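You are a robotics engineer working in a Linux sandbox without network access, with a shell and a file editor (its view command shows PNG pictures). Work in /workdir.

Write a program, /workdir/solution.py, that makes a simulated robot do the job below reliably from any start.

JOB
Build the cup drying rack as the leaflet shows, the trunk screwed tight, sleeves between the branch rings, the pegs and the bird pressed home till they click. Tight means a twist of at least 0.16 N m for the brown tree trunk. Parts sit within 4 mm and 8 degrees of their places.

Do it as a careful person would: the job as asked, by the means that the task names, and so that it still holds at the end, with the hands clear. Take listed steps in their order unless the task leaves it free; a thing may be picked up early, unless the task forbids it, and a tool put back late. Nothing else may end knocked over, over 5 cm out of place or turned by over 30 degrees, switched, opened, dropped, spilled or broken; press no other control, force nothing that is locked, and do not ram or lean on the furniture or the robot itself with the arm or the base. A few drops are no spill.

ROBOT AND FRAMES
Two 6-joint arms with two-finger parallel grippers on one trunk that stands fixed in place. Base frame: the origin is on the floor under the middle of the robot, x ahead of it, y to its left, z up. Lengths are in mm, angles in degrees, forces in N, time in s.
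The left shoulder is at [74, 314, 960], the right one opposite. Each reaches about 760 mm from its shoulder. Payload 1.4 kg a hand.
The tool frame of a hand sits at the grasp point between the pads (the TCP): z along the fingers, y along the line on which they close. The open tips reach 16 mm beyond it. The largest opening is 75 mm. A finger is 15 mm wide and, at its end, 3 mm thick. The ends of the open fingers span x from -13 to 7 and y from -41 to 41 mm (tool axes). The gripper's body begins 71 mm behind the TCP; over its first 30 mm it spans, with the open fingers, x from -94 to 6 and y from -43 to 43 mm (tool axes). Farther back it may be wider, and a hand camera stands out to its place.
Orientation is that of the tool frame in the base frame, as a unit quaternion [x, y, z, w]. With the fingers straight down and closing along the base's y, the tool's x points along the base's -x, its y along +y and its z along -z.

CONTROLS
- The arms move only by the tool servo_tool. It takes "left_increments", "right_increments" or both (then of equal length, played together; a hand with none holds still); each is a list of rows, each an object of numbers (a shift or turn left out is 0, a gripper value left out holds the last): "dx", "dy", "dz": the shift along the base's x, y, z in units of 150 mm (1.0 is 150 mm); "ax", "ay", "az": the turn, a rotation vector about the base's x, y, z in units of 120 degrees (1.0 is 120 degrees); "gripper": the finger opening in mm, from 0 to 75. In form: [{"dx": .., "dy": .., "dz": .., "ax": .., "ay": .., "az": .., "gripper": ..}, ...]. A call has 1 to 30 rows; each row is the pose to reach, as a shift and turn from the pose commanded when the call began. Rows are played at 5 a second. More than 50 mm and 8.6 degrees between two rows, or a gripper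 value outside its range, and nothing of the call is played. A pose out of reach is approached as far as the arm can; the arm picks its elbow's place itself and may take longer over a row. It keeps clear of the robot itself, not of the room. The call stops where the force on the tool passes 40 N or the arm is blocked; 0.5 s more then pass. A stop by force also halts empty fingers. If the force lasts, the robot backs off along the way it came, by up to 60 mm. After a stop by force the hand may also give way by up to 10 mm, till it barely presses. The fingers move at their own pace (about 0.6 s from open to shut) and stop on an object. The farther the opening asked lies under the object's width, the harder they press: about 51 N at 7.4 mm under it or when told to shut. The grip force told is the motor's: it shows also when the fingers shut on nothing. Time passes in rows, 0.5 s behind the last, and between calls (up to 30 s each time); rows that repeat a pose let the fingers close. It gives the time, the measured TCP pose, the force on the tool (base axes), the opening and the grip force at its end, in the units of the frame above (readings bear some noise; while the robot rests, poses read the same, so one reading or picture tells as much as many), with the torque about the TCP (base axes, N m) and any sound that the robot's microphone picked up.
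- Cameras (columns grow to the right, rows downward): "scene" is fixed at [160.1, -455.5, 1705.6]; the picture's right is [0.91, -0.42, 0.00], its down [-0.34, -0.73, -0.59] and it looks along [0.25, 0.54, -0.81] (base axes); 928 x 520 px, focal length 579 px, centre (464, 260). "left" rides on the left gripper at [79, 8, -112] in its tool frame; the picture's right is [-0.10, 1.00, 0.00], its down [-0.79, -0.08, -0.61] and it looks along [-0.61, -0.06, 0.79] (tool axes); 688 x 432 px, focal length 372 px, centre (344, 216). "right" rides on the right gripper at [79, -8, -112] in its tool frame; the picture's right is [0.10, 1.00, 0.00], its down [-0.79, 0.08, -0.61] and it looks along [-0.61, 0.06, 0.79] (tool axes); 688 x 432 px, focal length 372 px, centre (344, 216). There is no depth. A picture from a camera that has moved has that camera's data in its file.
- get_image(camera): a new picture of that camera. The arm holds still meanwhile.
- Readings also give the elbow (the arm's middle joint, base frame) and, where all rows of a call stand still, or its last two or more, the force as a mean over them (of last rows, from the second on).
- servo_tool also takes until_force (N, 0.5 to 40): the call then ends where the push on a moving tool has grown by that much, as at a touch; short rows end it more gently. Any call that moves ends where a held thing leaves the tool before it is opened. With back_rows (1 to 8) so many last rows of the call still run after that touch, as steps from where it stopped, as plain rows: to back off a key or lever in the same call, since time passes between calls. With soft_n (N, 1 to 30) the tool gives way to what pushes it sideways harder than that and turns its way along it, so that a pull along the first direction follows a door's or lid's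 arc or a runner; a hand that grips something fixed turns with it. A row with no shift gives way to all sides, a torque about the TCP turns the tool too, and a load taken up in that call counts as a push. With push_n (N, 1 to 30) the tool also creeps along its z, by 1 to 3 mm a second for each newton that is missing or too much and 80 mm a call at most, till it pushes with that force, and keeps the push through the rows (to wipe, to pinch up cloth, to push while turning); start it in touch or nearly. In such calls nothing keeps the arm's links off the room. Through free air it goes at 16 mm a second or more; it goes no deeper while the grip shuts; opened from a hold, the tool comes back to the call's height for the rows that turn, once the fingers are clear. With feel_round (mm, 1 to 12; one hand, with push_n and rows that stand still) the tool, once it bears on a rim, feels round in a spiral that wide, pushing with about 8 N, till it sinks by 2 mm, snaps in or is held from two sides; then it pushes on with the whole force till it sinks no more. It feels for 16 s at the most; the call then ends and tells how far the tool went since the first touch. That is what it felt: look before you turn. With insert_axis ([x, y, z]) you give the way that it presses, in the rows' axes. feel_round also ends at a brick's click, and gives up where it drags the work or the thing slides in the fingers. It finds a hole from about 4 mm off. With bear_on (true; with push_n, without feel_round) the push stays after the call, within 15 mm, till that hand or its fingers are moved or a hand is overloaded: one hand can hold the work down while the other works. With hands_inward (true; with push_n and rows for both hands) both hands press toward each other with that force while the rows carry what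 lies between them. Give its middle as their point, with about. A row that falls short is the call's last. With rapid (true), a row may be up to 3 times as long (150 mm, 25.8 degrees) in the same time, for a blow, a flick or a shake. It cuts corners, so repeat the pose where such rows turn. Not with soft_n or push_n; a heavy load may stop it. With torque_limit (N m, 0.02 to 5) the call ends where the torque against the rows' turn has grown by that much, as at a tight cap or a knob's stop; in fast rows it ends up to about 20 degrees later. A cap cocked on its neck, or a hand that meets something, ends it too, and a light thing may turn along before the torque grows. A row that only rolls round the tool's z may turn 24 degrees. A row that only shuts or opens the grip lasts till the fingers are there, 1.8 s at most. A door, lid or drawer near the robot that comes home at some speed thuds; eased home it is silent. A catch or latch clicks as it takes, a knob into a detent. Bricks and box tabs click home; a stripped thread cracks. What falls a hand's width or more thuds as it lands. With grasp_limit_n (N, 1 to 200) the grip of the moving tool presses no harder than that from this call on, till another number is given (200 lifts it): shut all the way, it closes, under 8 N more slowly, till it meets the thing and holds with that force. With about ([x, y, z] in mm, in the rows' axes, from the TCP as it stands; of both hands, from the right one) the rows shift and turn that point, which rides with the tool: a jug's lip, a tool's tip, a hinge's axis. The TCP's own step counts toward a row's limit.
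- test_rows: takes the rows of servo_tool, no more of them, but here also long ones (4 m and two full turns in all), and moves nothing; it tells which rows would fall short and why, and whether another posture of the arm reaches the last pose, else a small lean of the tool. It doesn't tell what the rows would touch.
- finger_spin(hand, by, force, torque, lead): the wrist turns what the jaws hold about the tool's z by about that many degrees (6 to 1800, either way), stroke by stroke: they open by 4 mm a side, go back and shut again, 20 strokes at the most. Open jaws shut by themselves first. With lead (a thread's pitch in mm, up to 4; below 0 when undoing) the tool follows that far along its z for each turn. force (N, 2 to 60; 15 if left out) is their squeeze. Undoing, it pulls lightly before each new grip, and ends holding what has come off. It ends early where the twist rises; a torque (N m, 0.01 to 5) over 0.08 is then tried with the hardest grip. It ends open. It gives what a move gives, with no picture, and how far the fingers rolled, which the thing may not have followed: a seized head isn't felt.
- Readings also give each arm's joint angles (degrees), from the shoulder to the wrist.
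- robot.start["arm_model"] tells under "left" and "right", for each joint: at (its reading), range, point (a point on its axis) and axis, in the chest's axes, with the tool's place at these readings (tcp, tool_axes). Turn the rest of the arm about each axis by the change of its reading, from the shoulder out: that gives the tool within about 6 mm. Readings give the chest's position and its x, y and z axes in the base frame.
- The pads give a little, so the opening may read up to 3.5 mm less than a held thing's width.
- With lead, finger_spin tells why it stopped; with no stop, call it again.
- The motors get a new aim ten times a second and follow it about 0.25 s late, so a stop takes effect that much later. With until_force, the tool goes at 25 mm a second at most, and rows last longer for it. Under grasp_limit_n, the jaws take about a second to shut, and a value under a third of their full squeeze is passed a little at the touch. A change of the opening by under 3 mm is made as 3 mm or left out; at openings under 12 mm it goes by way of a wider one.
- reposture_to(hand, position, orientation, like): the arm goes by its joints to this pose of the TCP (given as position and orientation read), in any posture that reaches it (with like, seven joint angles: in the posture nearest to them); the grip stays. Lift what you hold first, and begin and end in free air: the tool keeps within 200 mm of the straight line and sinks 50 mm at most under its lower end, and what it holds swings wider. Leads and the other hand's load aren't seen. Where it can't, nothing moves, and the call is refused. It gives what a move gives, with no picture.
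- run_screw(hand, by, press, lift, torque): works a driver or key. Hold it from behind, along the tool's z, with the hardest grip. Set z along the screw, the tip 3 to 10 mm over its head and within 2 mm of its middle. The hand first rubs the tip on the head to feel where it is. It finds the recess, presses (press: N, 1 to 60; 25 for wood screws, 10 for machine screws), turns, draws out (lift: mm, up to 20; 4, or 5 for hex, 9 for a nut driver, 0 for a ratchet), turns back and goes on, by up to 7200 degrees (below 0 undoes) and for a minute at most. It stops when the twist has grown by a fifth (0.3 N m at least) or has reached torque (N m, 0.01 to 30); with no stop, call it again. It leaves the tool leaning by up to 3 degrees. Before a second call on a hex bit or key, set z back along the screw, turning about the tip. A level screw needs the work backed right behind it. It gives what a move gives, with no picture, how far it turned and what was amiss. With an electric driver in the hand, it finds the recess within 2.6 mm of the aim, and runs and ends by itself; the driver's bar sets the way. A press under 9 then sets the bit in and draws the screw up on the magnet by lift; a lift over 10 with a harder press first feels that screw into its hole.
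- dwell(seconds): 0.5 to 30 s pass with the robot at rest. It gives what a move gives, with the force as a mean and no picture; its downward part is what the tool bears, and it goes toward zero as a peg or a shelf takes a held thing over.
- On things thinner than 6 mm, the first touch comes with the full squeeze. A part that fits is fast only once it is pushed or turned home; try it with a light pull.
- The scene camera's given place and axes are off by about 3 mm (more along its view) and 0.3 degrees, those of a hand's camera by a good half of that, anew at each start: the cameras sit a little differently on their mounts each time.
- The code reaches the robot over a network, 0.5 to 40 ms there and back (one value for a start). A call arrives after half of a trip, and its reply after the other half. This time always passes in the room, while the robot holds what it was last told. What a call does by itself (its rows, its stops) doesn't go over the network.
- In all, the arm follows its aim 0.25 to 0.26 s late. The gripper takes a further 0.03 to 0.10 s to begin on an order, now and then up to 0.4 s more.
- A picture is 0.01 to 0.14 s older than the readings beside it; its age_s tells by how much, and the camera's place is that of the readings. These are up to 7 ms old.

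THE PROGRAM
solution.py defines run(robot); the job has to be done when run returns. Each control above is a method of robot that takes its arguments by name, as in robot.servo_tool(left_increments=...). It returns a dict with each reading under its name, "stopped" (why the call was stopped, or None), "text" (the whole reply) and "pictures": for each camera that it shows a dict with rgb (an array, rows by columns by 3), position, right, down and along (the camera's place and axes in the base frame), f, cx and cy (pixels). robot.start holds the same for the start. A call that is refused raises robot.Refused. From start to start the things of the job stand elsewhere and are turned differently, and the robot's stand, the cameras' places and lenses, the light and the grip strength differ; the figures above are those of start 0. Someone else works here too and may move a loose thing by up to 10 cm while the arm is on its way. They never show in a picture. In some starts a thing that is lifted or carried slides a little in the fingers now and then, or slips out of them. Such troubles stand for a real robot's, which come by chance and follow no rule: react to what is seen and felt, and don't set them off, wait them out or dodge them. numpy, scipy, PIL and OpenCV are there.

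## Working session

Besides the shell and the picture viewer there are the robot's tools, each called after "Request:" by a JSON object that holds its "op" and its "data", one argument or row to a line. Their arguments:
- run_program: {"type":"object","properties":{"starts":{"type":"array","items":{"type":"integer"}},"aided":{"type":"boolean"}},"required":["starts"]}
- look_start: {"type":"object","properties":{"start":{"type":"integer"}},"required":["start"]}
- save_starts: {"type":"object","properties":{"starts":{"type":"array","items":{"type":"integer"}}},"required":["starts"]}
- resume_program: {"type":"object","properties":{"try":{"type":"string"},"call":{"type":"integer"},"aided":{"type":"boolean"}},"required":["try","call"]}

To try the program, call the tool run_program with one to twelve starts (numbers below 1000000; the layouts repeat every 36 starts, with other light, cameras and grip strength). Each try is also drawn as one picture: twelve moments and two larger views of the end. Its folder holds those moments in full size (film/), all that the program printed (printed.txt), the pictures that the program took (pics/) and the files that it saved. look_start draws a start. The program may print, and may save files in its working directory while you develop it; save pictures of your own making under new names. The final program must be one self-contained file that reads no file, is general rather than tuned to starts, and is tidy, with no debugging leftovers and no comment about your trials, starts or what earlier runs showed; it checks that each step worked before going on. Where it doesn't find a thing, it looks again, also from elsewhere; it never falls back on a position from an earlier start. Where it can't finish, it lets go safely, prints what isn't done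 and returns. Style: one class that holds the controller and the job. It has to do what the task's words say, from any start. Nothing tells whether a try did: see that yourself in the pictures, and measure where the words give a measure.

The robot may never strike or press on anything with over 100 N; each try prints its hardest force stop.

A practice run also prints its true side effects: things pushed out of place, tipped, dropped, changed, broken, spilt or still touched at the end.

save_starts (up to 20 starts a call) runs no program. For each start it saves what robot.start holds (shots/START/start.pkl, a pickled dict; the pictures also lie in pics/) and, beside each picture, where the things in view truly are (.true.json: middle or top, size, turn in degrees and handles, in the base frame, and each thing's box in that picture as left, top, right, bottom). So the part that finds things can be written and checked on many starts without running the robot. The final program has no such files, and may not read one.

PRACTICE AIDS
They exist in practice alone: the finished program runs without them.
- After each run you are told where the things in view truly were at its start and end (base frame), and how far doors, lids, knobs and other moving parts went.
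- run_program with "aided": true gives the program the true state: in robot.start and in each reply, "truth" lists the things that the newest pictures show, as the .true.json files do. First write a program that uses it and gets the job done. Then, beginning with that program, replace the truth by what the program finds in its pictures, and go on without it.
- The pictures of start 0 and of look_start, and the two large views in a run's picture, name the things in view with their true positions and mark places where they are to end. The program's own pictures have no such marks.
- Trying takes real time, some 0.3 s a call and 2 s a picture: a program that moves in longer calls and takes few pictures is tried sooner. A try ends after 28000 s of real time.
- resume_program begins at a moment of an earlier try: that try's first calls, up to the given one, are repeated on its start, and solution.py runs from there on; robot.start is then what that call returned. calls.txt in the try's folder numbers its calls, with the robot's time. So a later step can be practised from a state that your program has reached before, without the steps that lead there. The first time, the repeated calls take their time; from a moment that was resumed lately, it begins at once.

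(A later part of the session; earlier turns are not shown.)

```bash
cd /workdir; sed -n 420,820p dev/core.py
```

```text
                break

    def missing(self, sort):
        """How many parts of a sort are still to be found."""
        return sum(step[0] is sort for step in LEAFLET) - sum(part.kind is sort for part in self.loose + self.seated)

    def spot(self, view, sort, frame, half):
        """Adds the parts of a sort that a picture shows standing in a rectangle to the loose ones, or betters them."""
        others = np.array([(0, 0)] + [part.pose[:2, 3] for part in self.loose if part.kind is not sort and part.worth])

        def wanted(places):
            inside = (np.abs(apply(inv(frame), places)[:, :2]) < half).all(1)
            # A part with pins stands only in holes, and one in the base's holes is seated.
            off_base = (np.abs(apply(inv(self.base), places)[:, :2]) > BASE_HALF + 10).any(1)
            free = off_base & (norm(places[:, None, :2] - others, axis=-1).min(1) > 35)
            return inside & free if sort.planted else inside

        step = {5: 5, 90: 10, 180: 5, 360: 45}[sort.period]
        yaws = np.arange(0, sort.period, step)
        if sort is HOOP:
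            yaws = yaw_of(self.trays[sort.hand]) + 90 + step * np.arange(-1, 2)
        fits = []
        for pose in proposals(view, sort.standing, shift(z=TRAY_FLOOR) @ turn(2, yaws), wanted, 12):
            middle, rise = apply(pose, sort.shape.points.mean(0)), self.floor_under(pose[:3, 3]) - TRAY_FLOOR
            pose = shift(*on_level(view, project(view, middle), middle[2] + rise) - middle) @ pose
            fits.append(fit(view, sort.standing, pose, spread((4, 4, 1), (0.7, 0.7, step / 2))))
        taken = self.cover(view, self.seated, 0)
        for found in sorted(fits, key=lambda found: -found.share ** 3 * found.count):
            whole = len(outline(view, sort.standing, found.pose, None, 10000)[0])
            body, worth = paint(view, sort.standing.solids, found.pose), found.share ** 3 * found.count / max(whole, 1)
            if found.share < 0.8 or found.count < max(25, 0.55 * whole) or (body & taken).sum() > 0.4 * body.sum():
                continue
            taken |= body
            self.register(SimpleNamespace(kind=sort, pose=upright(found.pose), worth=worth))

    def register(self, new):
        """Counts a part as loose, in the stead of those that were seen less well at its place or are too many."""
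        rivals = [part for part in self.loose if norm((part.pose - new.pose)[:2, 3]) < 21]
        if not rivals and not self.missing(new.kind):
            rivals = sorted((part for part in self.loose if part.kind is new.kind), key=lambda part: part.worth)[:1]
        room = self.missing(new.kind) or any(part.kind is new.kind for part in rivals)
        if room and all(part.worth < new.worth for part in rivals):
            self.forget(*rivals)
            self.loose.append(new)

    def forget(self, *parts):
        """Strikes parts off the loose ones."""
        self.loose = [part for part in self.loose if not any(part is gone for gone in parts)]

    def search(self, sort, near):
        """Looks for a part round a place, then all over the table."""
        side = 1 if sort.hand == "left" else -1
        tray, base = self.trays[sort.hand][:3, 3], self.base[:3, 3]
        places = (near, near + 60 * Y, near - 60 * Y, tray + side * 60 * Y, (tray + base) / 2, base)
        for place, aside in zip(places, (0, 30, -30, 0, 0, 0)):
            view = self.look_at(sort.hand, np.append(place[:2], TRAY_FLOOR), 940, aside)
            self.spot(view, sort, shift(self.far / 2 + 100), (self.far / 2 - 70, 640))
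            self.show(view, [(p.kind.standing, p.pose) for p in self.loose]) #dbg
            if not self.missing(sort):
                return

    # ------------------------------------------------------------ the base

    def work_place(self, turning=False):
        """Where the base has room between the trays, and how it must stand for both arms to reach all of it.

        The table goes at least as far as the trays do. So the base keeps off the table's edge by keeping level with
        them: as well as the arms' reach allows, and in any case while it is turned.
        """
        middle = min(tray[0, 3] for tray in self.trays.values())
        x, y = (grid.ravel() for grid in np.meshgrid(middle + np.arange(-80, 100, 5.0), np.arange(-200, 260, 2.0)))
        spots = shift(x, y, BASE_TOP)
        gaps = np.min([norm(np.maximum(np.abs((inv(self.trays[hand]) @ spots)[:, :2, 3]) - TRAYS[hand][1], 0), axis=1)
                       for hand in HANDS], axis=0) - 160
        farthest = np.min([foot[0] + np.sqrt(np.maximum(WORK_REACH[hand] ** 2 - (y - foot[1]) ** 2, 0))
                           for hand, foot in ARM_FOOT.items()], axis=0)
        wish = np.maximum(np.minimum(390, 385 + 0.5 * y), np.clip(farthest, (middle - 25) * turning, middle - 15))
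        spot = spots[np.argmax(np.minimum(gaps, 20) - 0.01 * np.abs(y - 30) - 0.4 * np.abs(x - wish))]
        self.note("gap", gaps.max()) #dbg
        bearings = [bearing(spot[:3, 3] - ARM_FOOT[hand]) for hand in HANDS]
        return spot @ turn(2, np.mean(bearings) + 45)

    def bring_base(self, near=12.0, aligned=7.0):
        """Slides the base to the work place, unless it stands that near to it and is that well aligned."""
        goal, left = self.work_place(), []
        while len(left) < 3 or left[-1] < left[-3] - 10:
            away, angle = goal[:3, 3] - self.base[:3, 3], wrap(yaw_of(goal) - yaw_of(self.base))
            self.note("base off", away, angle) #dbg
            if norm(away) < near and abs(angle) < aligned:
                return
            left.append(norm(away) + abs(angle))
            if abs(angle) > 15:
                away = self.work_place(turning=True)[:3, 3] - self.base[:3, 3]
            shifts = np.linspace(0, 1, 2 + int(norm(away) / 15)) if norm(away) > 5 else np.zeros(1)
            turns = np.linspace(0, angle, 2 + int(abs(angle) / 8))[1:] if abs(angle) > 3 else np.zeros(0)
            way = shift(*np.outer(away, shifts)) @ self.base
            if not self.haul(np.concatenate([way, way[-1] @ turn(2, turns)])):
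                return
            self.find_base(self.active)

    def haul(self, way):
        """Spreads the fingers in the well and slides the base along as much of a way as one grip allows, if any."""
        yaw, tilt = (grid.ravel() for grid in np.meshgrid(np.arange(0, 360, 12.0), (5.0, 15.0, 25.0, 35.0)))
        holds = shift(*WELL, -5) @ hand_down(yaw, tilt) @ shift(z=-10)
        points, plans = self.obstacles(rack=False)[::3], []
        for hand in (hand for hand in HANDS if not self.holds(hand)):
            margins = np.full((len(way), len(holds)), -1.0)
            margins[0] = self.margin(hand, way[0] @ holds, 32, self.obstacles(), lifts=(0, 40), up=50)
            for k in range(1, len(way)):
                live = margins[k - 1] > 4
                ahead = self.margin(hand, way[k] @ holds[live], 32, points, up=40)
                margins[k, live] = np.minimum(margins[k - 1, live], ahead)
            steps = (margins > 4).sum(0)
            least = margins[steps - 1, np.arange(len(holds))]
            worth = steps + np.minimum(least, 12) / 6 - tilt / 30 + (hand == self.active)
            plans.append((worth.max(), hand, holds[worth.argmax()], steps[worth.argmax()]))
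        _, hand, hold, steps = max(plans, key=lambda plan: plan[0])
        self.note("haul", hand, steps, "of", len(way), "tilt %.0f" % (180 - lean_of(hold))) #dbg
        if steps < 2:
            return False
        self.travel(hand, shift(z=45) @ self.base @ hold, grip=12)
        if not self.see_rack(self.look(hand), play=3) or norm(self.base[:2, 3] - way[0][:2, 3]) > 12:
            return True
        path = []
        for before, pose in zip(way, way[1:steps]):
            move = np.append(pose[:3, 3] - before[:3, 3], 85 * np.radians(to_vector(inv(before) @ pose)[5]))
            move, joints = move / norm(move), inverse(hand, pose @ hold)
            path.append(joints + yield_under(hand, joints, inv(hold)[:3, 3], 3.5 * move[:3] - 2 * Z, 0.33 * move[3]))
        self.glide(hand, shift(z=15) @ self.base @ hold)
        self.glide(hand, self.base @ hold, 5)
        try:
            self.fingers(hand, 50)
            if self.arms[hand].width < 40:
                self.follow(hand, path, 14, free=False)
                self.ease(hand)
                self.set_base(self.tool(hand) @ inv(hold))
                self.note("hauled, off by", to_vector(inv(way[steps - 1]) @ self.tool(hand) @ inv(hold)).round(1)) #dbg
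        finally:
            self.fingers(hand, 12)
        self.rise(hand, 45)
        return True

    # ------------------------------------------------------------ taking a part

    def rate(self, sort, frame, grasps, widths, points, lifts):
        """The margins of grasps of a part that stands in a frame, and how much they are worth."""
        margins = self.margin(sort.hand, frame @ grasps, widths, points, lifts, max(lifts))
        joints = inverse(sort.hand, frame @ grasps)
        strain = np.abs(joints[..., 4:]).sum(-1) + 6 * np.maximum(54 - joints[..., 2], 0)
        worth = 2 * np.minimum(margins, 1.5) + np.minimum(margins, 4) + 0.15 * np.minimum(margins, 10)
        return np.array([margins, worth - 0.006 * strain])

    def rate_stand(self, sort, frame, grasps, but=None):
        """Rates grasps of a loose part, for taking it up or standing it down."""
        return self.rate(sort, frame, grasps, (sort.thick - 8, sort.thick + sort.gap), self.obstacles(but), (0, 20, 45))

    def rate_seat(self, step, grasps):
        """Rates grasps of a part over its place, for the way in and for letting go."""
        sort, place, entry, seat = step
        low = max(seat, entry - 30)
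        frame, points = self.base @ shift(*place, low), self.obstacles()
        rating = self.rate(sort, frame, grasps, (sort.thick + 2, sort.thick + 9), points, (0, 15, entry + 25 - low))
        if sort.slant:
            leaning = shift(z=entry - low) @ slanted(grasps, sort.slant) @ grasps
            rating = np.minimum(rating, self.rate(sort, frame, leaning, sort.thick, points, (0, 15)))
        return rating

    def plan_grasp(self, part, step):
        """The hand's pose on a part, in the part's frame, that suits both where it stands and where it goes."""
        sort = part.kind
        here, there = np.full((2, 2) + sort.fits.shape[1:], -50.0)
        grasps, fits = sort.grasps[0], sort.fits[0]
        here[:, fits] = self.rate_stand(sort, part.pose, grasps[fits], part)
        there[:, fits] = self.rate_seat(step, grasps[fits])
        there = best_spin(sort, there)
        blind = sort.blind[0]
        if sort is TRUNK:
            there[0] = np.where(blind > 0, np.minimum(there[0], 2 - blind / 8), there[0])
        there[1] += sort.merit[0] - (blind > 0) * (1.2 + blind / 30)
        best = np.unravel_index((here[1] + there[1]).argmax(), fits.shape)
        return SimpleNamespace(part=part, grasp=grasps[best], worth=here[1][best] + there[1][best],
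                               margin=min(here[0][best], there[0][best]), there=there)

    def better_place(self, part):
        """A place in the open from which a part is easy to take."""
        sort, foot = part.kind, ARM_FOOT[part.kind.hand]
        if sort is TRUNK:
            return self.base @ shift(*CLEARING)
        x, y = (grid.ravel() for grid in np.meshgrid(np.arange(-110, 111, 10.0), np.arange(-80, 81, 10.0)))
        spots = apply(self.trays[sort.hand], np.column_stack([x, y, np.full(len(x), TRAY_FLOOR)]))
        free = cKDTree(self.obstacles(part)[:, :2]).query(spots[:, :2])[0]
        return shift(*spots[np.argmax(np.minimum(free, 60) - 0.1 * np.abs(norm((spots - foot)[:, :2], axis=1) - 400))])

    def plan_detour(self, plan):
        """How to take a part and stand it elsewhere, so that it can be taken anew as its place needs."""
        part, sort, rest = plan.part, plan.part.kind, self.better_place(plan.part)
        here = np.full((2,) + sort.fits.shape, -50.0)
        here[:, sort.fits] = self.rate_stand(sort, part.pose, sort.grasps[sort.fits], part)
        midway, detours = self.rate_stand(sort, rest, sort.grasps, part), []
        for spin in range(0, sort.period, 15):
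            turned = np.roll(midway, -spin // 5, axis=-1)
            down = best_spin(sort, turned)
            first, second = (here[1] + down[1] + sort.merit).argmax(), (turned[1, 0] + plan.there[1]).argmax()
            stages = ((here, first), (down, first), (turned, second), (plan.there, second))
            margins, worths = np.transpose([rating.reshape(2, -1)[:, k] for rating, k in stages])
            detours.append(SimpleNamespace(grasp=sort.grasps.reshape(-1, 4, 4)[first], rest=rest @ turn(2, spin),
                                           worth=worths.sum() + sort.merit.flat[first], margin=margins.min()))
        return max(detours, key=lambda detour: detour.worth)

    def fetch(self, step):
        """Takes a part for a step. One that can't be held as its place needs is first stood somewhere better."""
        sort = step[0]
        if not any(part.kind is sort for part in self.loose):
            self.search(sort, self.trays[sort.hand][:3, 3])
        parts = [part for part in self.loose if part.kind is sort]
        in_the_way = [part for part in parts if self.floor_under(part.pose[:3, 3]) == BASE_TOP]
        if not parts:
            raise RuntimeError(f"no {sort.name} was found")
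        plan = max((self.plan_grasp(part, step) for part in in_the_way or parts), key=lambda plan: plan.worth)
        self.note("plan", sort.name, plan.part.pose[:3, 3].round(), "worth %.1f margin %.1f" % (plan.worth, plan.margin)) #dbg
        for _ in range(2):
            if plan.margin >= 2 or sort.planted or in_the_way and self.seated:
                break
            detour = self.plan_detour(plan)
            self.note("detour margin %.1f" % detour.margin, to_vector(detour.rest)[[0, 1, 5]].round()) #dbg
            if detour.margin < plan.margin + 0.8:
                break
            self.take(plan.part, detour.grasp)
            plan = self.plan_grasp(self.set_down(detour.rest), step)
            self.note("plan worth %.1f margin %.1f" % (plan.worth, plan.margin)) #dbg
        self.take(plan.part, plan.grasp)

    def take(self, part, grasp):
        """Picks up a part and measures how it lies in the fingers."""
        sort = part.kind
        hand, arm = sort.hand, self.arms[sort.hand]
        self.note("take", sort.name, part.pose[:3, 3].round(), "tilt %.0f z %.0f" % (180 - lean_of(grasp), grasp[2, 3]), inverse(hand, part.pose @ grasp).round()) #dbg
        self.travel(hand, shift(z=40) @ part.pose @ grasp, grip=sort.thick + sort.gap)
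        view = self.look(hand)
        found = see_standing(view, sort, part.pose)
        self.note("  seen %.2f/%d" % (found.share, found.count), to_vector(inv(part.pose) @ found.pose).round(1)); self.show(view, [(sort.standing, found.pose)]) #dbg
        if found.share < 0.6 or found.count < 30:
            self.forget(part)
            self.rise(hand, 60)
            self.survey(hand)
            if self.missing(sort):
                self.search(sort, part.pose[:3, 3])
            raise RuntimeError(f"the {sort.name} was not where it had been")
        part.pose = found.pose
        self.glide(hand, shift(z=12) @ part.pose @ grasp)
        self.settle(hand, part.pose @ grasp)
        tool = self.tool(hand)
        self.fingers(hand, 0)
        self.note("  grip %.1f" % arm.width, "off", to_vector(inv(part.pose @ grasp) @ tool).round(1), "moved", to_vector(inv(tool) @ self.tool(hand))[:3].round(1)) #dbg
        if not sort.thick - 2.7 < arm.width < sort.thick + 2.5:
            self.fingers(hand, sort.thick + sort.gap)
            self.rise(hand, 45)
            raise RuntimeError(f"the fingers missed the {sort.name}")
        self.forget(part)
        lie = inv(tool) @ part.pose
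        lie[1, 3] -= apply(lie, grasp[2, 3] * Z)[1]  # the fingers have centred it
        doubt = summed(found.doubt, spread((0.5, 1.5, 0.5), (1.2, 0.5, 1.5), inv(lie)))
        self.held = SimpleNamespace(kind=sort, hand=hand, origin=part.pose, grasp=lie, prior=lie, doubt=doubt,
                                    bias=np.zeros(3), share=1.0, tried=False)
        self.rise(hand, 18, pace=5)
        self.rise(hand, 40 + self.height_to_clear(part.pose) + (tool - self.tool(hand))[2, 3])
        self.see_held(self.look(hand))
        self.note("  lifted", self.text2); self.show(self.view, self.items2) #dbg

    def height_to_clear(self, pose):
        """How far a part that is on the trunk must rise to come off it."""
        place = (inv(self.base) @ pose)[:3, 3]
        return max(0.0, TRUNK_TOP - place[2]) if self.seated and norm(place[:2] - STUD) < 9 else 0.0

    def set_down(self, rest):
        """Stands the held part on a level place and lets go of it."""
        held, sort, hand = self.held, self.held.kind, self.held.hand
        grasps = turn(2, np.arange(0, 360, sort.period)) @ inv(held.grasp)
        pose = rest @ grasps[self.rate_stand(sort, rest, grasps)[1].argmax()]
        self.travel(hand, shift(z=25) @ pose)
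        self.glide(hand, shift(z=8) @ pose)
        self.glide(hand, shift(z=-4) @ pose, 3, free=False)
        self.ease(hand)
        part = SimpleNamespace(kind=sort, pose=upright(self.tool(hand) @ held.grasp), worth=0.5)
        self.note("  set down", part.pose[:3, 3].round(1), rest[:3, 3].round(1)) #dbg
        part.pose[2, 3] = rest[2, 3]
        self.fingers(hand, sort.thick + sort.gap)
        self.held = None
        self.loose.append(part)
        if sort is not TRUNK:
            self.rise(hand, 35)
        return part

    def see_held(self, view):
        """Measures anew how the part lies in the fingers; it may have slid between the pads. Gives what it hides."""
        held, shape = self.held, self.held.kind.shape
        if self.arms[held.hand].width < held.kind.thick - 4.5:
            raise RuntimeError(f"the {held.kind.name} slipped out")
        pads, pose = inv(held.prior), view.tool @ held.prior
        hidden = self.cover(view, self.in_front(view, pose))
        sunk = shape.points[apply(inv(self.base) @ pose, shape.points)[:, 2] < -1]
        if len(sunk):
            hidden |= paint(view, [sunk], pose, 2)
        last = fit(view, shape, view.tool @ shift(*-held.bias) @ held.grasp, 0.3 * held.doubt, hidden)
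        found = fit(view, shape, pose, held.doubt, hidden)
        found = first = last if last.score > found.score + 0.02 else found
        self.text2 = "held %.2f/%d" % (found.share, found.count) #dbg
        play = summed(spread((1.2, 0.5, 1.2), (0.5, 1.5, 1), pads), spread(0, (0, 0, 1.5)))
        if first.share < max(0.7, held.share - 0.11):
            doubt = summed(spread((4, 0.7, 4), (0.7, 5, 1), pads), spread(0, (0, 0, 3)))
            slides = [shift(z=z) for z in (0, -7, 7, -14, 14)]
            slides += [pads @ turn(1, angle) @ held.prior for angle in (-12, 12, -24, 24)]
            if held.kind.period in (90, 360):
                slides += [turn(2, spin) for spin in (-8, 8, -16, 16, -24, 24)]
            for slide in slides:
                slid = fit(view, shape, fit(view, shape, pose @ slide, doubt, hidden, draws=2500).pose, play, hidden)
                gain = min(0.22, max(0.1, (1 - first.share) / 2))
                if slid.share > max(first.share + gain, found.share, 0.5) and slid.count > first.count:
                    found = slid
                if found.share > 0.92:
                    break
            self.text2 += " w%.2f" % found.share #dbg
            held.share = found.share
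        held.share = max(held.share * (held.share < 1), found.share)
        if found is not first:
            held.prior, held.doubt, held.bias = inv(view.tool) @ found.pose, play, np.zeros(3)
            self.text2 += " SLID" #dbg
        if held.kind is BIRD:  # a finger may have turned it by its tail, which hardly changes its outline
            found = max((fit(view, shape, found.pose @ turn(2, spin), spread(0.4, (0.4, 0.4, 4)), hidden)
                         for spin in (0, -8, 8, -16, 16)),
                        key=lambda spun: spun.score - 0.001 * abs(yaw_of(inv(found.pose) @ spun.pose)))
        self.text2 += " by %s" % to_vector(inv(view.tool @ held.grasp) @ found.pose).round(1); self.items2 = [(shape, found.pose)]; self.view = view #dbg
        if found.share > 0.4:
            lie = inv(view.tool) @ found.pose
            held.grasp = shift(*held.bias) @ (between_flats(lie, found.doubt) if held.kind is HOOP else lie)
        return paint(view, shape.solids, view.tool @ held.grasp, 3)

    def set_depth(self, above):
        """Moves the held part's estimate along the camera's ray, as it seemed that far above what it rests on."""
        held = self.held
        ray = held.grasp[:3, 3] - self.arms[held.hand].mount[:3, 3]
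        fall = -(inv(self.base) @ self.tool(held.hand))[2, :3] @ ray
        change = ray * np.clip(above, -4, 4) / fall
        held.grasp, held.bias = shift(*change) @ held.grasp, held.bias + change

    # ------------------------------------------------------------ putting it in

    def watch(self, entry, play=1.0, pressed=False):
        """Sees the held part and the rack in one picture; gives the part's pose on the base, and if that is sure."""
        view = self.look(self.held.hand)
        load, stack = self.see_held(view), entry == TRUNK_TOP
        sure = self.see_rack(view, load, play, stack, pressed) or self.see_rack(view, load, 6, stack, pressed)
        pose = inv(self.base) @ view.tool @ self.held.grasp; self.note("    at", pose[:3, 3].round(1), "lean %.1f" % lean_of(pose), self.text2, self.text); self.show(view, self.items + self.items2) #dbg
        return inv(self.base) @ view.tool @ self.held.grasp, sure

    def landing(self, goal):
        """Where the held part would come down if only the shoulder moved.

        Gives the miss in x, y and yaw, the steps of the wrist that mend it, and the shoulder's step.
        """
        hand, grasp = self.held.hand, self.held.grasp
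        pose, slopes = self.tool(hand) @ grasp, jacobian(hand, self.joints(hand), grasp[:3, 3])
        way = np.append(goal[:3, 3] - pose[:3, 3], to_vector(goal @ inv(pose))[5])
        steps = np.linalg.solve(slopes[[0, 1, 2, 5]][:, [1, 3, 4, 5]], way)
        miss = np.append(way[:2] - slopes[:2, 1] * way[2] / slopes[2, 1], way[3])
        return miss, np.append(np.zeros(3), steps[1:]), steps[0]

    def nudge(self, hand, steps, use):
        """Turns some wrist joints a little. A joint sticks and has play, so it backs off and comes in from one side."""
        arm = self.arms[hand]
        target = arm.read + steps
        arm.rest = np.where(use, target + 0.3 * arm.fine, arm.rest)
        back, final = np.where(use, target - arm.lag - 1.0, arm.rest), np.where(use, target + arm.fine, arm.rest)
        self.send(hand, [*stepped(hand, arm.aim, back, 40, 7), back, final, final])
        arm.fine += 0.3 * np.clip(target - arm.read, -1, 1) * use
        self.trace.append((np.where(use, arm.read - target, np.nan)[3:]).round(1).tolist()) #dbg

    def line_up(self, goal, tolerance):
        """Nudges the wrist till the part would come down on the goal; gives how far it moved the part."""
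        hand, moved = self.held.hand, None
        twist = {5: 6.0, 180: 0.7}.get(self.held.kind.period, 2.0)
        self.trace = [] #dbg
        for count in range(16):
            miss, steps, _ = self.landing(goal)
            moved = norm(miss[:2]) if moved is None else moved
            if norm(miss[:2]) < tolerance + 0.03 * count and abs(miss[2]) < twist or count == 15:
                self.note("      lined up in", count, miss.round(1), "from %.1f" % moved, self.trace) #dbg
                break
            slopes = jacobian(hand, self.joints(hand), self.held.grasp[:3, 3])
            effect = np.abs(steps) * np.hypot(norm(slopes[:2], axis=0) / tolerance, slopes[5] / twist)
            self.nudge(hand, steps, effect >= min(0.6, effect.max()))
        return moved

    def approach(self, step):
        """Brings the held part near its place; gives the pose on the base at which it is to enter."""
        sort, place, entry, _ = step
        hand, spins = sort.hand, turn(2, np.arange(0, 360, sort.period))
        worth = self.rate_seat(step, spins @ inv(self.held.grasp))[1]
        goal = shift(*place, entry) @ spins[worth.argmax()]
        tool = self.base @ goal @ inv(self.held.grasp)
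        self.note("  enter margin %.1f" % self.rate_seat(step, spins @ inv(self.held.grasp))[0][worth.argmax()], inverse(hand, tool).round()) #dbg
```

```bash
cd /workdir; sed -n 820,1210p dev/core.py
```

```text
        self.note("  enter margin %.1f" % self.rate_seat(step, spins @ inv(self.held.grasp))[0][worth.argmax()], inverse(hand, tool).round()) #dbg
        self.set_base(self.base)
        # From a little behind, the camera sees more of the base.
        firsts = shift(*apply(turn(2, yaw_of(tool)), np.outer((40, 20, 0), X)).T) @ shift(z=28) @ tool
        load = apply(firsts @ self.held.grasp, sort.shape.points[::4])
        gaps = cKDTree(self.obstacles()).query(load)[0].min(1)
        gaps = np.minimum(gaps - 5, self.margin(hand, firsts, sort.thick, self.obstacles()))
        self.travel(hand, firsts[np.argmax(np.append(gaps[:-1], 9) > 8) if entry < TRUNK_TOP else -1])
        if not self.watch(entry, 3)[1]:
            self.held.tried = False
            raise RuntimeError("the base was not where it had been")
        return goal

    def land(self, goal, aside):
        """Lines the held part up over a pose on the base, or aside of it, and lowers it with the shoulder alone."""
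        hand, arm, slant, entry = self.held.hand, self.arms[self.held.hand], self.held.kind.slant, goal[2, 3]
        grasp = inv(self.held.grasp)
        offset = apply(turn(2, yaw_of(grasp)), (aside[0] - 0.2 * slant, aside[1], 0))
        goal = goal @ shift(*offset) @ slanted(grasp, slant)
        hover, near = 12.0 if entry == TRUNK_TOP else 8.0, False
        for _ in range(5):
            if not near:
                for height, pace in ((hover + 7, 10), (hover, 4)):
                    self.glide(hand, self.base @ shift(z=height) @ goal @ inv(self.held.grasp), pace)
                arm.rest = arm.read + 0.25 * np.clip(arm.aim - arm.read, -arm.lag, arm.lag)
                self.trace = [] #dbg
                self.nudge(hand, self.landing(self.base @ goal)[1], np.arange(6) > 2)
            pose, sure = self.watch(entry, 1.5)
            if not sure:
                raise RuntimeError("the base was lost from sight")
            above = pose[2, 3] - entry
            near = above > 3.5 and lean_of(inv(goal) @ pose) < 4 and norm((pose - goal)[:2, 3]) < 12
            hover += np.clip(7 - above, 0, 8) * (above <= 3.5)
            if near and self.line_up(self.base @ goal, 0.55) < 3:
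                break
        if not near:
            raise RuntimeError(f"the {self.held.kind.name} could not be lined up")
        drop = self.landing(self.base @ goal)[2] + arm.read[1] - arm.rest[1]
        dips = [0, 1.0, *np.linspace(1.2, 2.5 + drop, 6), 2.5 + drop]
        self.send(hand, arm.rest + np.outer(dips, SHOULDER_ONLY))
        self.note("      dropped", (inv(self.base) @ self.tool(hand) @ self.held.grasp)[:3, 3].round(1)) #dbg

    def sweep(self, start):
        """Drags a part that has landed that far from its place lightly across it; gives whether it caught."""
        hand, foot = self.held.hand, self.held.grasp[:3, 3]
        first = apply(self.tool(hand), foot)
        for drag in np.arange(1.0, 2.9, 0.3):
            self.press(hand, 1, foot, -np.sign(start) * drag)
            moved = norm((apply(self.tool(hand), foot) - first)[:2])
            self.trace.append(round(float(moved), 1)) #dbg
            if moved > abs(start) + 9:
                return False
        return True

    def sinks(self, step):
        """Presses on a part that has landed; gives whether it has gone in. A part that snaps is pressed home."""
        sort, place, entry, _ = step
        held = self.held
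        grasp, prior, foot = held.grasp, held.prior, held.grasp[:3, 3]
        for force in (11, 18, 23, 27) if sort.snaps else (6, 9):
            self.press(held.hand, force, foot)
            if self.clicked:
                self.ease(held.hand)
            if self.clicked:
                return True
            if force > 11:
                if force > 20 and heights.max() > -4.5:
                    break
                continue
            pose, sure = self.watch(entry, 3, pressed=True)
            # The height by the grasp as it was is the surer one: a part in a hole is hard to see.
            heights = np.array([pose[2, 3], (pose @ inv(held.grasp) @ grasp)[2, 3]]) - entry
            if not sort.snaps and heights.max() < -4.5 and norm(pose[:2, 3] - place) < 5:
                return True
            if sure and heights.min() > -1.2:
                break
        if sure and held.prior is prior and abs(heights[0]) < (6 if sort.snaps else 3.5):
            self.set_depth(heights[0])
        return False

    def enter(self, step, goal):
        """Lands the held part on its place till it has gone in."""
        sort, hand = step[0], step[0].hand
        for aside in PROBES if sort.snaps or sort.slant else SWEEPS:
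            self.land(goal, aside)
            unloaded, caught = self.base, True
            self.trace = [] #dbg
            if sort.slant:
                self.press(hand, 3, self.held.grasp[:3, 3], drag=2.5)
                self.stand_up(3, 1.5)
            elif abs(aside[0]) >= 3:
                caught = self.sweep(aside[0])
            else:
                self.press(hand, 3, self.held.grasp[:3, 3])
            caught = caught and self.sinks(step)
            self.note("  IN" if caught else "  MISS", sort.name, "attempt", aside, self.trace) #dbg
            self.base, self.base_doubt = unloaded, None
            if caught:
                return
            self.ease(hand)
        raise RuntimeError(f"the {sort.name} would not go in")

    def stand_up(self, force, drag):
        """Turns the held part upright about its foot, which goes on pressing down and towards the camera's side."""
        hand, grasp = self.held.hand, self.held.grasp
        pose = self.tool(hand) @ grasp
        push = apply(turn(2, yaw_of(self.tool(hand))), (drag, 0, -force))
        path = inverse(hand, between(pose, upright(pose), np.linspace(0, 1, 7)[1:]) @ inv(grasp))
        self.follow(hand, [joints + yield_under(hand, joints, grasp[:3, 3], push) for joints in path], 9, free=False)

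    def push_home(self, step, goal):
        """Takes the part, which has gone in, the rest of the way."""
        sort, _, entry, seat = step
        hand, grasp = sort.hand, self.held.grasp
        if entry == TRUNK_TOP and not sort.snaps:
            levels = np.arange(entry - 12, seat + 0.5, -2.0)
            poses = self.base @ shift(z=levels - entry) @ goal @ inv(grasp)
            clear = self.clearance(hand, poses, sort.thick + 9, self.obstacles()) > 2.5
            self.ease(hand)
            self.glide(hand, poses[max(0, np.argmin(np.append(clear, False)) - 1)], 6, free=False)
            self.note("    lowered to", (inv(self.base) @ self.tool(hand) @ grasp)[:3, 3].round(1), "want", levels[max(0, np.argmin(np.append(clear, False)) - 1)], self.reply[hand + "_ft_force"]) #dbg
        elif not sort.snaps:
            self.press(hand, 6, grasp[:3, 3])
        self.ease(hand)

    def let_go(self, step):
        """Opens the fingers and counts the part as seated."""
        sort, place, _, seat = step
        pose = self.tool(sort.hand) @ self.held.grasp
        if sort is HOOP:
            self.free_hoop(pose)
        else:
            self.fingers(sort.hand, sort.thick + (sort.gap if sort is TRUNK else 9))
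        self.held = None
        yaw = yaw_of(inv(self.base) @ pose)
        self.seated.append(SimpleNamespace(kind=sort, seat=shift(*place, seat) @ turn(2, yaw)))

    def free_hoop(self, pose):
        """Lets go of a hoop gently. If it tips in the play of its holes, the fingers stand it up again."""
        for widths in ((14, 21), (0, 14, 21), (0, 14, 21), (0, 14, 21)):
            for width in widths:
                self.fingers(HOOP.hand, width)
            found = fit(self.look(HOOP.hand), HOOP.standing, pose, spread(1, (0.3, 3, 0.3)), draws=3000)
            self.note("  freed %.2f/%d lean %.1f" % (found.share, found.count, lean_of(inv(self.base) @ found.pose))) #dbg
            if found.share < 0.6 or lean_of(inv(self.base) @ found.pose) < 2.3:
                return

    def inspect(self, view, step):
        """The pose on the base in which a picture shows the part that was put in last, or None."""
        sort, _, entry, seat = step
        place = step[1] #dbg
        part = self.seated.pop()
        self.see_rack(view, paint(view, sort.standing.solids, self.base @ part.seat, 8), 2, stack=entry == TRUNK_TOP)
        hidden, best = self.cover(view, self.in_front(view, self.base @ part.seat), 2), None
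        self.seated.append(part)
        for height in np.arange(0, entry - seat + 1, 8.0):
            for spin in (0, -12, 12, -26, 26) if sort.period == 90 else (0,):
                found = fit(view, sort.standing, self.base @ shift(z=height) @ part.seat @ turn(2, spin),
                            spread((0.6, 0.6, 2.5), (1.5, 1.5, min(4, sort.period / 20))), hidden, draws=3000)
                if best is None or found.share > best.share + 0.08:
                    best = found
                if best.share > 0.75:
                    break
            if best.share > 0.55:
                break
        pose = inv(self.base) @ best.pose
        self.note("  CHECK", sort.name, "%.2f/%d" % (best.share, best.count), (pose[:3, 3] - (*place, seat)).round(1), "lean %.1f yaw %.1f" % (lean_of(pose), wrap(yaw_of(pose), sort.period)), "click", self.clicked, self.text); self.show(view, self.items + [(sort.standing, best.pose)]) #dbg
        return pose if best.share > 0.5 and best.count > 20 else None

    def check_seat(self, step):
        """Looks whether the part that was put in last sits as it should; if not, it counts as loose again."""
        sort, place, entry, seat = step
        part, faulty, fast = self.seated[-1], [], sort.snaps and self.clicked
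        for aside in (None, 0, 35):
            if aside is None:
                view = self.look(sort.hand)
            else:
                view = self.look_at(sort.hand, apply(self.base, (*place, seat)), BASE_TOP + entry + 110, aside)
            pose = self.inspect(view, step)
            if pose is None:
                continue
            aligned = lean_of(pose) < 7 and abs(wrap(yaw_of(pose), sort.period)) < 6
            if fast == sort.snaps and pose[2, 3] < seat + 4.5 and aligned:
                part.seat = shift(*place, seat) @ turn(2, yaw_of(pose))
                return
            faulty.append(pose)
            if len(faulty) == 2 and not fast:
                self.seated.pop()
                self.loose.append(SimpleNamespace(kind=sort, pose=self.base @ pose, worth=1.0))
                raise RuntimeError(f"the {sort.name} does not sit right")
        if not faulty and not fast:
            self.seated.pop()
            self.search(sort, self.base[:3, 3])
            if not self.missing(sort):
                raise RuntimeError(f"the {sort.name} came to stand elsewhere")
            self.seated.append(part)
        self.doubts.append(f"the {sort.name} was put in, but not seen to sit right")

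    def holds_round_trunk(self):
        """The hand's poses on the trunk for the longest safe stroke, in the order of tightening."""
        tilt, yaw = np.meshgrid((25.0, 30.0, 35.0, 40.0), np.arange(170, -100, -6.0), indexing="ij")
        holds = shift(z=125) @ hand_down(yaw, tilt)
        axis = shift(*apply(self.base, (*STUD, 3)))
        margins = self.margin(TRUNK.hand, axis @ holds, 45, self.obstacles(self.seated[0]))
        worst = np.lib.stride_tricks.sliding_window_view(margins, 20, axis=1).min(-1)
        row, first = np.unravel_index(np.argmax(np.minimum(worst, 14) - tilt[:, :1] / 5), worst.shape)
        self.note("screw", tilt[row, 0], yaw[row, first], worst[row, first]) #dbg
        return holds[row, first:first + 20]

    def see_trunk(self):
        """Measures where the trunk stands and how far it still is from its seat."""
        trunk, view = self.seated[0], self.look(TRUNK.hand)
        self.see_rack(view, play=4)
        for play in (2, 7):
            found = fit(view, TRUNK.shape, self.base @ trunk.seat, spread((play, play, 1), (0.3, 0.3, 0)), draws=3000)
            if found.share > 0.6:
                break
        if found.share < 0.5:
            raise RuntimeError("the trunk was not seen on its stud")
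        pose = inv(self.base) @ found.pose
        trunk.seat = shift(*STUD, np.clip(pose[2, 3], 0, 7))
        if norm(pose[:2, 3] - STUD) > 2.5:
            self.base, self.base_doubt = self.base @ shift(*(pose[:2, 3] - STUD)), None
        self.note("  trunk %.2f" % found.share, pose[:3, 3].round(1), "yaw %.1f" % yaw_of(self.base), self.text); self.show(view, self.items + [(TRUNK.shape, found.pose)]) if pose[2, 3] < 3 else 0 #dbg
        return pose[2, 3]

    def screw_trunk(self):
        """Turns the trunk down in strokes till the twist has twice risen above what tightness asks."""
        if self.firm >= 2:
            return
        hand, trunk, every = TRUNK.hand, self.seated[0], self.holds_round_trunk()

        def axis():
            return shift(*(self.base @ trunk.seat)[:3, 3])

        def stroke(holds, sink=0.0, **options):
            self.follow(hand, inverse(hand, shift(z=-sink) @ axis() @ holds), 25, **options)
            return self.reply[hand + "_moment"][2]

        def safe_holds():
            holds = every[self.margin(hand, axis() @ every, 45, self.obstacles(trunk)) > 4]
            if len(holds) < 6:
                raise RuntimeError("there is no room to turn the trunk")
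            return holds

        holds = safe_holds()
        self.travel(hand, axis() @ holds[len(holds) // 2] @ shift(z=-60), grip=45)
        self.see_trunk()
        self.glide(hand, axis() @ holds[len(holds) // 2])
        try:
            stroke(holds[len(holds) // 2::-1])
            idle = np.mean([stroke(some) for some in np.array_split(holds, 3)])
            for _ in range(45):
                self.fingers(hand, 45)
                stroke(holds[::-1])
                height, holds = self.see_trunk(), safe_holds()
                self.glide(hand, axis() @ holds[0])
                self.fingers(hand, 0)
                for some in np.array_split(holds[1:], 3 if height < 3 else 1):
                    twist = stroke(some, 2.0 if height < 3 else 1.2, free=False) - idle
                    self.note("    twist %.2f w %.1f" % (twist, self.arms[hand].width), "idle %.2f" % idle, self.reply[hand + "_ft_force"]) #dbg
                    self.firm += twist > TIGHT + 0.04 and height < 3
                    if self.firm >= 2:
                        trunk.seat = shift(*STUD, 0)
                        return
            raise RuntimeError("the trunk did not come tight")
        finally:
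            self.ease(hand)
            self.fingers(hand, 45)
            self.rise(hand, 85)

    def put_in(self, step):
        """Puts a part in its place. One that is held from a failed try has most likely slid, and is taken anew."""
        sort = step[0]
        if self.held and self.held.tried and not sort.planted:
            self.set_down(self.better_place(self.held))
        if self.held is None:
            self.fetch(step)
        self.clicked, self.held.tried = False, True
        goal = self.approach(step)
        try:
            self.enter(step, goal)
            self.push_home(step, goal)
        except self.troubles:
            if not (sort.snaps and self.clicked):
                raise
        self.let_go(step)
        self.rise(sort.hand, 85 if sort is TRUNK else 32 if step[2] < TRUNK_TOP else 45)

    def install(self, index):
        """Does a step of the leaflet, or what is left of it."""
        if len(self.seated) == index:
            self.put_in(LEAFLET[index])
        self.check_seat(LEAFLET[index])

    # ------------------------------------------------------------ the job

    def persist(self, action, *arguments):
        """Does something; after a trouble it gets clear, takes its bearings anew and tries again."""
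        for count in range(6):
            try:
                if count:
                    self.recover(thorough=count in (2, 4))
                return action(*arguments)
            except self.troubles as trouble:
                self.note("TROUBLE", trouble); self.checkpoint("trouble") #dbg
                if not isinstance(trouble, RuntimeError): self.note("ODD", traceback.format_exc()[-700:]) #dbg
                if count == 5:
                    raise

    def back_off(self):
        """Lifts the working hand, with what it still holds, away from the work."""
        hand = self.active
        self.ease(hand)
        if self.held and self.arms[self.held.hand].width < self.held.kind.thick - 4.5:
            self.held = None
        self.rise(hand, 40 + (self.height_to_clear(self.tool(hand) @ self.held.grasp) if self.holds(hand) else 0))

    def recover(self, thorough):
        """Backs off and looks where the base stands now; if thorough, also where the loose parts stand."""
        hand = self.active
        self.back_off()
        if self.trays:
            self.find_base(hand)
        if self.placed and thorough and not self.held:
            self.survey(hand)
        if self.placed and not any(part.kind is HOLDER for part in self.seated):
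            self.bring_base(18, 12)

    def prepare(self):
        """Calibrates the arms, finds the parts, and brings the base within reach of both hands."""
        self.persist(self.calibrate)
        for hand in ("right", "left"):
            self.persist(self.survey, hand)
        self.far = max(tray[0, 3] for tray in self.trays.values()) + 165
        self.note("FOUND", len(self.loose), [(p.kind.name[:3], *p.pose[:2, 3].round().astype(int).tolist(), round(float(p.worth), 2)) for p in self.loose]); self.checkpoint("surveyed") #dbg
        self.persist(self.bring_base)
        self.placed = True

    def assemble(self):
        """Takes the leaflet's steps in their order."""
        for index, step in enumerate(LEAFLET):
            if index < len(self.seated) and self.firm >= 2 or index >= self.stop: continue #dbg
            self.checkpoint("step %d" % len(self.seated)) #dbg
            self.persist(self.install, index)
            if step[0] is TRUNK:
                self.persist(self.screw_trunk)
                self.persist(self.find_base, TRUNK.hand)
                self.persist(self.bring_base, 18, 12)

    def withdraw(self):
        """Stands a part that is still held back in its tray, and takes both hands clear."""
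        self.back_off()
        if self.held:
            sort = self.held.kind
            self.set_down(shift(z=4) @ upright(self.held.origin) if sort.planted else self.better_place(self.held))
        for hand in (self.active, OTHER[self.active]):
            self.park(hand)

    def report(self):
        """Prints what is not done, or not sure."""
        left = [step[0].name for step in LEAFLET[len(self.seated):]]
        if left:
            self.doubts.append("not put in: " + ", ".join(left))
        if self.firm < 2:
            self.doubts.append("the trunk is not screwed tight")
        print("Not done or not sure: " + "; ".join(self.doubts) if self.doubts else "The rack is built.")

    def build(self):
        """Does the job. Where it can't go on, it lets go safely and tells what is left."""
        try:
            if self.trays: self.prepare = lambda: None if self.placed else (self.persist(self.bring_base), setattr(self, "placed", True)) #dbg
            self.prepare()
            self.assemble()
        except self.troubles as trouble:
            self.note("GAVE UP", len(self.seated), trouble) #dbg
            self.doubts.append(str(trouble))
        self.checkpoint("end") #dbg
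        for _ in range(3):
            try:
                self.withdraw()
                break
            except self.troubles as trouble:
                print("Could not get clear at once:", trouble)
        self.report()
        score(self) #dbg
```

```bash
cd /workdir; sed -n 225,320p runs/072_start1554/log.txt | cut -c1-220; ls runs/072_start1554/ | grep -E "^o0(4[89]|5|6)" | tr '\n' ' '; cat dev/harness.py dev/M.py dev/S.py
```

```text
 468     at [105.2  98.8  31.6] lean 1.2 held 0.99/113 by [ 0.1 -0.1 -0.   0.  -0.1 -0. ] base 0.99/174 by [-1.9 -0.1 -0.4  0.  -0.  -0.4]
 472     at [114.1  56.2   9.1] lean 0.8 held 0.97/111 by [-0.3  0.3  0.1  0.3  0.2  0. ] base 0.95/124 by [-0.8  0.7 -0.7  0.1  0.1 -0.1]
 472       lined up in 0 [ 0.2 -0.5 -0.4] from 0.5 []
 473       dropped [112.   61.1  -1.3]
 476     at [111.9  60.8  -5.9] lean 1.1 held 0.95/99 by [ 0.2  0.2 -0.1  0.  -0.1 -0. ] base 0.97/138 by [ 1.4  1.  -1.2  0.3 -0.1  0.3]
 477 NEWS heard: snap
 478   IN teal peg attempt (0, 0) []
 481   CHECK teal peg 0.94/136 [-0.2  0.9 -2.7] lean 2.7 yaw 0.4 click True base 1.00/135 by [ 2.2 -0.9  1.1 -0.2 -0.3  0.5]
 481 CHECKPOINT step 9 t=1063
 494 TROUBLE no hoop was found
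 494 CHECKPOINT trouble t=1102
 498 search base 1.00 201 [387.26  56.99 764.76   0.35  -0.22  47.4 ]
 498 gap 15.638182849294424
 498 base off [2.74 1.01 0.  ] 3.1421141220830293
 510 plan hoop [353. 398. 749.] worth 16.6 margin 13.0
 510 take hoop [353. 398. 749.] tilt 5 z 64 [ 17.  23. 116.  36.   1.  17.]
 512   seen 0.52/121 [ 3.4  2.1  0.4  0.1 -0.2  0.6]
 516 tray [411. 344.   1.]
 518 tray [411. 344.   1.]
 520 tray [411. 344.   1.]
 522 tray [414. 344.   1.]
 524 tray [414. 344.   1.]
 526 tray [414. 344.   1.]
 528 tray [414. 344.   1.]
 540 TROUBLE the hoop was not where it had been
 540 CHECKPOINT trouble t=1235
 544 search base 1.00 204 [388.54  58.34 764.5    0.53  -0.16  47.78]
 546 tray [414. 344.   1.]
 548 tray [414. 344.   1.]
 550 tray [414. 341.   1.]
 552 tray [414. 341.   1.]
 554 tray [414. 344.   1.]
 556 tray [414. 344.   1.]
 558 tray [414. 341.   1.]
 558 gap 15.95780468286506
 558 base off [ 1.46 -0.34  0.  ] 2.7554477462869897
 558 plan hoop [353. 320. 749.] worth 16.6 margin 10.5
 558 take hoop [353. 320. 749.] tilt 5 z 64 [  4.  21. 119.  35.   0.   3.]
 560   seen 0.50/109 [ 0.7  2.1  0.2  0.4 -0.1  0.5]
 564 tray [411. 344.   1.]
 566 tray [411. 344.   1.]
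 568 tray [414. 341.   1.]
 570 tray [414. 341.   1.]
 570 TROUBLE the hoop was not where it had been
 570 CHECKPOINT trouble t=1300
 574 search base 0.94 191 [388.14  54.17 764.37   0.1   -0.13  47.37]
 574 gap 15.95780468286506
 574 base off [1.86 3.83 0.  ] 3.166055295295223
 574 plan hoop [353. 319. 749.] worth 16.6 margin 12.8
 574 take hoop [353. 319. 749.] tilt 5 z 64 [  3.  21. 120.  35.   0.   3.]
 576   seen 0.55/125 [ 1.4  1.5  0.3  0.3 -0.2  0.1]
 580 tray [411. 344.   1.]
 582 tray [411. 344.   1.]
 584 tray [414. 341.   1.]
 586 tray [414. 341.   1.]
 588 tray [414. 341.   1.]
 590 tray [414. 341.   1.]
 592 tray [414. 341.   1.]
 594 TROUBLE the hoop was not where it had been
 594 CHECKPOINT trouble t=1349
 598 search base 1.00 197 [387.15  56.92 764.44   0.41   0.02  47.59]
 600 tray [414. 344.   1.]
 602 tray [414. 344.   1.]
 604 tray [414. 341.   1.]
 606 tray [414. 341.   1.]
 608 tray [414. 344.   1.]
 610 tray [414. 344.   1.]
 612 tray [414. 341.   1.]
 612 gap 15.95780468286506
 612 base off [2.85 1.08 0.  ] 2.9502243184929284
 612 plan hoop [353. 319. 749.] worth 16.6 margin 9.9
 612 take hoop [353. 319. 749.] tilt 5 z 64 [  4.  21. 120.  35.   0.   3.]
 614   seen 0.65/148 [ 1.4  1.3 -0.2  0.5 -0.1  0.3]
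 618   grip 11.2 off [-0.4  0.7 -0.3 -0.2 -0.2  0. ] moved [-0.1 -0.2  0.2]
 621   lifted held 0.37/67 w0.37 by [ 1.   0.1 -0.2  0.1  0.1  0. ]
 621   enter margin 13.1 [-41.  41.  84.  51.  -0.   1.]
 621 route 4 lack -2 gap 40 [24. 16.] tried 30
 624     at [-24.5   0.6  27.8] lean 0.2 held 0.94/168 by [ 0.1 -0.2 -2.   0.3  0.9 -0.2] base 0.99/198 by [-0.7 -1.8  0.6 -0.1  0.2  0.2]
 628     at [-28.5  -7.8  10.1] lean 1.5 held 0.93/166 by [ 0.1  0.1  0.   0.2 -0.1 -0.1] base 0.99/205 by [-1.4  0.3  0.6  0.   0.1 -0.3]
 631       lined up in 3 [ 0.  -0.4 -0.1] from 4.2 [[-0.7, -0.1, nan], [-0.5, nan, nan], [0.0, nan, nan]]
 632     at [-30.9  -3.8   9.8] lean 1.1 held 0.96/174 by [-0.   0.1 -0.1 -0.  -0.  -0.2] base 0.97/190 by [ 0.2 -0.2 -0.1  0.  -0.   0.1]
 632       lined up in 0 [ 0.3 -0.4  0. ] from 0.5 []
 633       dropped [-31.6   3.   -1.9]
 636     at [-30.8   3.3  -0.7] lean 1.0 held 0.94/167 by [ 0.3  0.1  0.4 -0.1 -0.2 -0. ] base 0.98/172 by [ 0.9  0.  -1.4  0.3 -0.1 -0.1]
 636   MISS hoop attempt (0.3, 0) []
 641     at [-31.8   3.    6.1] lean 0.4 held 0.95/169 by [-0.  -0.6 -0.8 -0.1 -0.  -0.1] base 0.97/181 by [-0.5 -0.   0.2 -0.   0.  -0.1]
 645       lined up in 4 [ 0.1  0.5 -0.1] from 2.1 [[0.4, 0.1, nan], [-0.0, 0.3, nan], [nan, 0.2, nan], [nan, 0.2, nan]]
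 646       dropped [-30.9   4.8  -1.3]
 655     at [-31.2   1.5  -9.3] lean 0.3 held 0.95/97 by [ 0.2  0.2  0.4 -0.  -0.1  0. ] base 0.88/148 by [ 1.1 -0.2 -0.7  0.2 -0.1  0.1]
 655   IN hoop attempt (4, 0) [0.7, 1.3, 1.3, 1.7, 2.0, 2.8, 7.2]
 660   freed 0.97/244 lean 0.6
 662   CHECK hoop 0.98/230 [-0.   0.4 -0.3] lean 0.3 yaw 0.2 click False base 0.81/138 by [ 1.6 -0.9  0.5 -0.1 -0.2  0.2]
 662 CHECKPOINT step 10 t=1471
 662 plan hoop [354. 283. 749.] worth 16.0 margin 4.1
 662 take hoop [354. 283. 749.] tilt 10 z 64 [ -3.  17. 125.  28.  -1.  -4.]
 662 route 4 lack -4 gap 40 [ 8. 18.] tried 35
o0481.jpg o0484.jpg o0486.jpg o0488.jpg o0490.jpg o0492.jpg o0494.jpg o0498.jpg o0500.jpg o0502.jpg o0504.jpg o0506.jpg o0508.jpg o0510.jpg o0512.jpg o0516.jpg o0518.jpg o0520.jpg o0522.jpg o0524.jpg o0526.jpg o0528.jpg o0530.jpg o0532.jpg o0534.jpg o0536.jpg o0538.jpg o0540.jpg o0544.jpg o0546.jpg o0548.jpg o0550.jpg o0552.jpg o0554.jpg o0556.jpg o0558.jpg o0560.jpg o0564.jpg o0566.jpg o0568.jpg o0570.jpg o0574.jpg o0576.jpg o0580.jpg o0582.jpg o0584.jpg o0586.jpg o0588.jpg o0590.jpg o0592.jpg o0594.jpg o0598.jpg o0600.jpg o0602.jpg o0604.jpg o0606.jpg o0608.jpg o0610.jpg o0612.jpg o0614.jpg o0621.jpg o0624.jpg o0628.jpg o0632.jpg o0636.jpg o0641.jpg o0655.jpg o0662.jpg o0666.jpg o0670.jpg o0672.jpg o0674.jpg o0676.jpg o0678.jpg o0680.jpg o0682.jpg o0686.jpg o0688.jpg o0694.jpg o0696.jpg 

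import pickle, os, glob, time, traceback, io
class Counted:
    def __init__(self, robot, n=0):
        self._r, self.n, self.start, self.Refused = robot, n, robot.start, robot.Refused
    def __getattr__(self, name):
        f = getattr(self._r, name)
        def call(*a, **k):
            self.n += 1
            return f(*a, **k)
        return call
ALLK = {s[0].name: s[0] for s in LEAFLET}
class P_(pickle.Pickler):
    def persistent_id(self, o): return o.name if isinstance(o, SimpleNamespace) and hasattr(o, 'thick') and hasattr(o, 'merit') else None
class U_(pickle.Unpickler):
    def persistent_load(self, n): return ALLK[n]
T0 = time.time(); LOGF = []; META = []
def _note(self, *a):
    if not LOGF: LOGF.append(open('log.txt', 'w'))
    print('%4d' % self.robot.n, *a, file=LOGF[0], flush=True)
def _keep(self, v):
    v.n = self.robot.n; META.append({**{k: x for k, x in vars(v).items() if k not in ('rgb', 'hidden')}, 'width': self.arms[v.hand].width, 'base': self.base, 'grasp': self.held and self.held.grasp, 'kind': self.held and self.held.kind.name, 'seated': [(p.kind.name, p.seat) for p in self.seated]})
    pickle.dump(META, open('meta.pkl', 'wb'))
def _show(self, v, items):
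    cv2.imwrite('o%04d.jpg' % v.n, overlay(v, items, 1))
def _checkpoint(self, tag):
    d = {k: v for k, v in self.__dict__.items() if k not in ('robot', 'reply', 'view', 'items', 'items2', 'troubles', 'prepare')}
    P_(open(f'state_{self.robot.n}.pkl', 'wb')).dump(d); self.note('CHECKPOINT', tag, 't=%.0f' % (time.time() - T0))
RackBuilder.note, RackBuilder.keep, RackBuilder.show, RackBuilder.checkpoint, RackBuilder.stop = _note, _keep, _show, _checkpoint, 99
RackBuilder.skip = ()
def restore(robot, folder, n):
    B = RackBuilder.__new__(RackBuilder); B.__dict__.update(U_(open(f'/workdir/runs/{folder}/state_{n}.pkl', 'rb')).load())
    B.robot = Counted(robot, n); B.troubles = (RuntimeError, ValueError, robot.Refused); B.read(robot.start); return B
def guarded(B, f):
    try: f()
    except Exception as e:
        B.note('CRASH', traceback.format_exc()[-900:]); print('CRASH', B.robot.n, repr(e))
    print('seated', len(B.seated), 'calls', B.robot.n, 'real %.0f' % (time.time() - T0))
TRUTHS = []
_old_getattr = Counted.__getattr__
def _ga(self, name):
    f = _old_getattr(self, name)
    def call(*a, **k):
        r = f(*a, **k)
        if name == 'get_image' and 'truth' in r:
            TRUTHS.append((self.n, r['truth'])); pickle.dump(TRUTHS, open('truth.pkl', 'wb'))
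        return r
    return call
Counted.__getattr__ = _ga
def score(B):
    r = B.robot.get_image(camera='scene')
    if 'truth' not in r: return
    T = list(r['truth']); names = {t['name'] for t in T}
    for n, tr in TRUTHS[::-1]:
        new = [t for t in tr if t['name'] not in names]; T += new; names |= {t['name'] for t in new}
    b = [t for t in T if 'base' in t['name']][0]; base = shift(*b['centre'][:2], 0) @ turn(2, b['yaw'])
    W = {'trunk': [(*STUD, 852)], 'yellow': [(*h, 784) for h in YELLOW_HOLES], 'teal': [(*h, 807) for h in TEAL_HOLES], 'hoop': [(*h, 788) for h in HOOP_PLACES],
         'holder': [(*WELL, 779)], 'green branch': [(*STUD, 858)], 'orange': [(*STUD, 892)], 'pink': [(*STUD, 926)], 'sleeve': [(*STUD, 869), (*STUD, 903)], 'bird': [(*STUD, 944.5)]}
    bad, info = [], []
    for t in T:
        k = [k for k in W if k in t['name']]
        if not k: continue
        k = k[-1]; p = apply(inv(base), t['centre']); e = min((p - w for w in W[k]), key=norm)
        y = wrap(t['yaw'] - b['yaw'], 90) if k in ('green branch', 'orange', 'pink', 'bird', 'hoop') else 0
        s = '%s %s y%.0f t%s' % (k[:6], e.round().astype(int).tolist(), y, t.get('tilt'))
        if k in ('green branch', 'orange', 'pink', 'bird'): info.append('%s%.0f' % (k[0], y))
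        if k == 'bird': info.append(str(e.round().astype(int).tolist()))
        if norm(e) > (3.2 if k != 'bird' else 6) or abs(y) > 6 or t.get('tilt', 0) > 5: bad.append(s)
    B.note('SCORE', len(T), 'BAD' if bad else 'ok', bad, *info)
import pickle,glob,time,sys,json
exec(''.join(open(f'/workdir/dev/{n}.py').read() for n in ('geo','shapes','vis','kit','dbg')))
ALLK = {s[0].name: s[0] for s in LEAFLET}
def mviews(folder):
    M=pickle.load(open(f'/workdir/runs/{folder}/meta.pkl','rb'))
    files=sorted((f for f in glob.glob(f'/workdir/runs/{folder}/pics/*.png') if not os.path.basename(f).startswith('000') and 'scene' not in f),key=lambda f:int(os.path.basename(f).split('_')[0]))
    files=files[-len(M):]
    out={}
    for m,f in zip(M,files):
        v=SimpleNamespace(**m); v.file=f; out[v.n]=v
    return out
import os
def ld(v):
    v.raw=cv2.imread(v.file)[:,:,::-1]
    v.rgb=cv2.GaussianBlur(v.raw.astype('f4'),(0,0),0.7); v.hidden=np.zeros(v.rgb.shape[:2],'u1'); v.hidden=paint(v,hand_solids(v.width),v.tool,5); return v
def bgr(v,s=1): return cv2.resize(np.clip(v.rgb,0,255).astype('u1')[:,:,::-1],None,fx=s,fy=s,interpolation=cv2.INTER_AREA)
exec(''.join(open(f'/workdir/dev/{n}.py').read() for n in ('geo','shapes','vis','kit','core','dbg','harness')))
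RackBuilder.note=lambda self,*a: print(*a)
RackBuilder.show=lambda *a: None
def state(folder,n):
    B = RackBuilder.__new__(RackBuilder); B.__dict__.update(U_(open(f'/workdir/runs/{folder}/state_{n}.pkl', 'rb')).load()); return B
```

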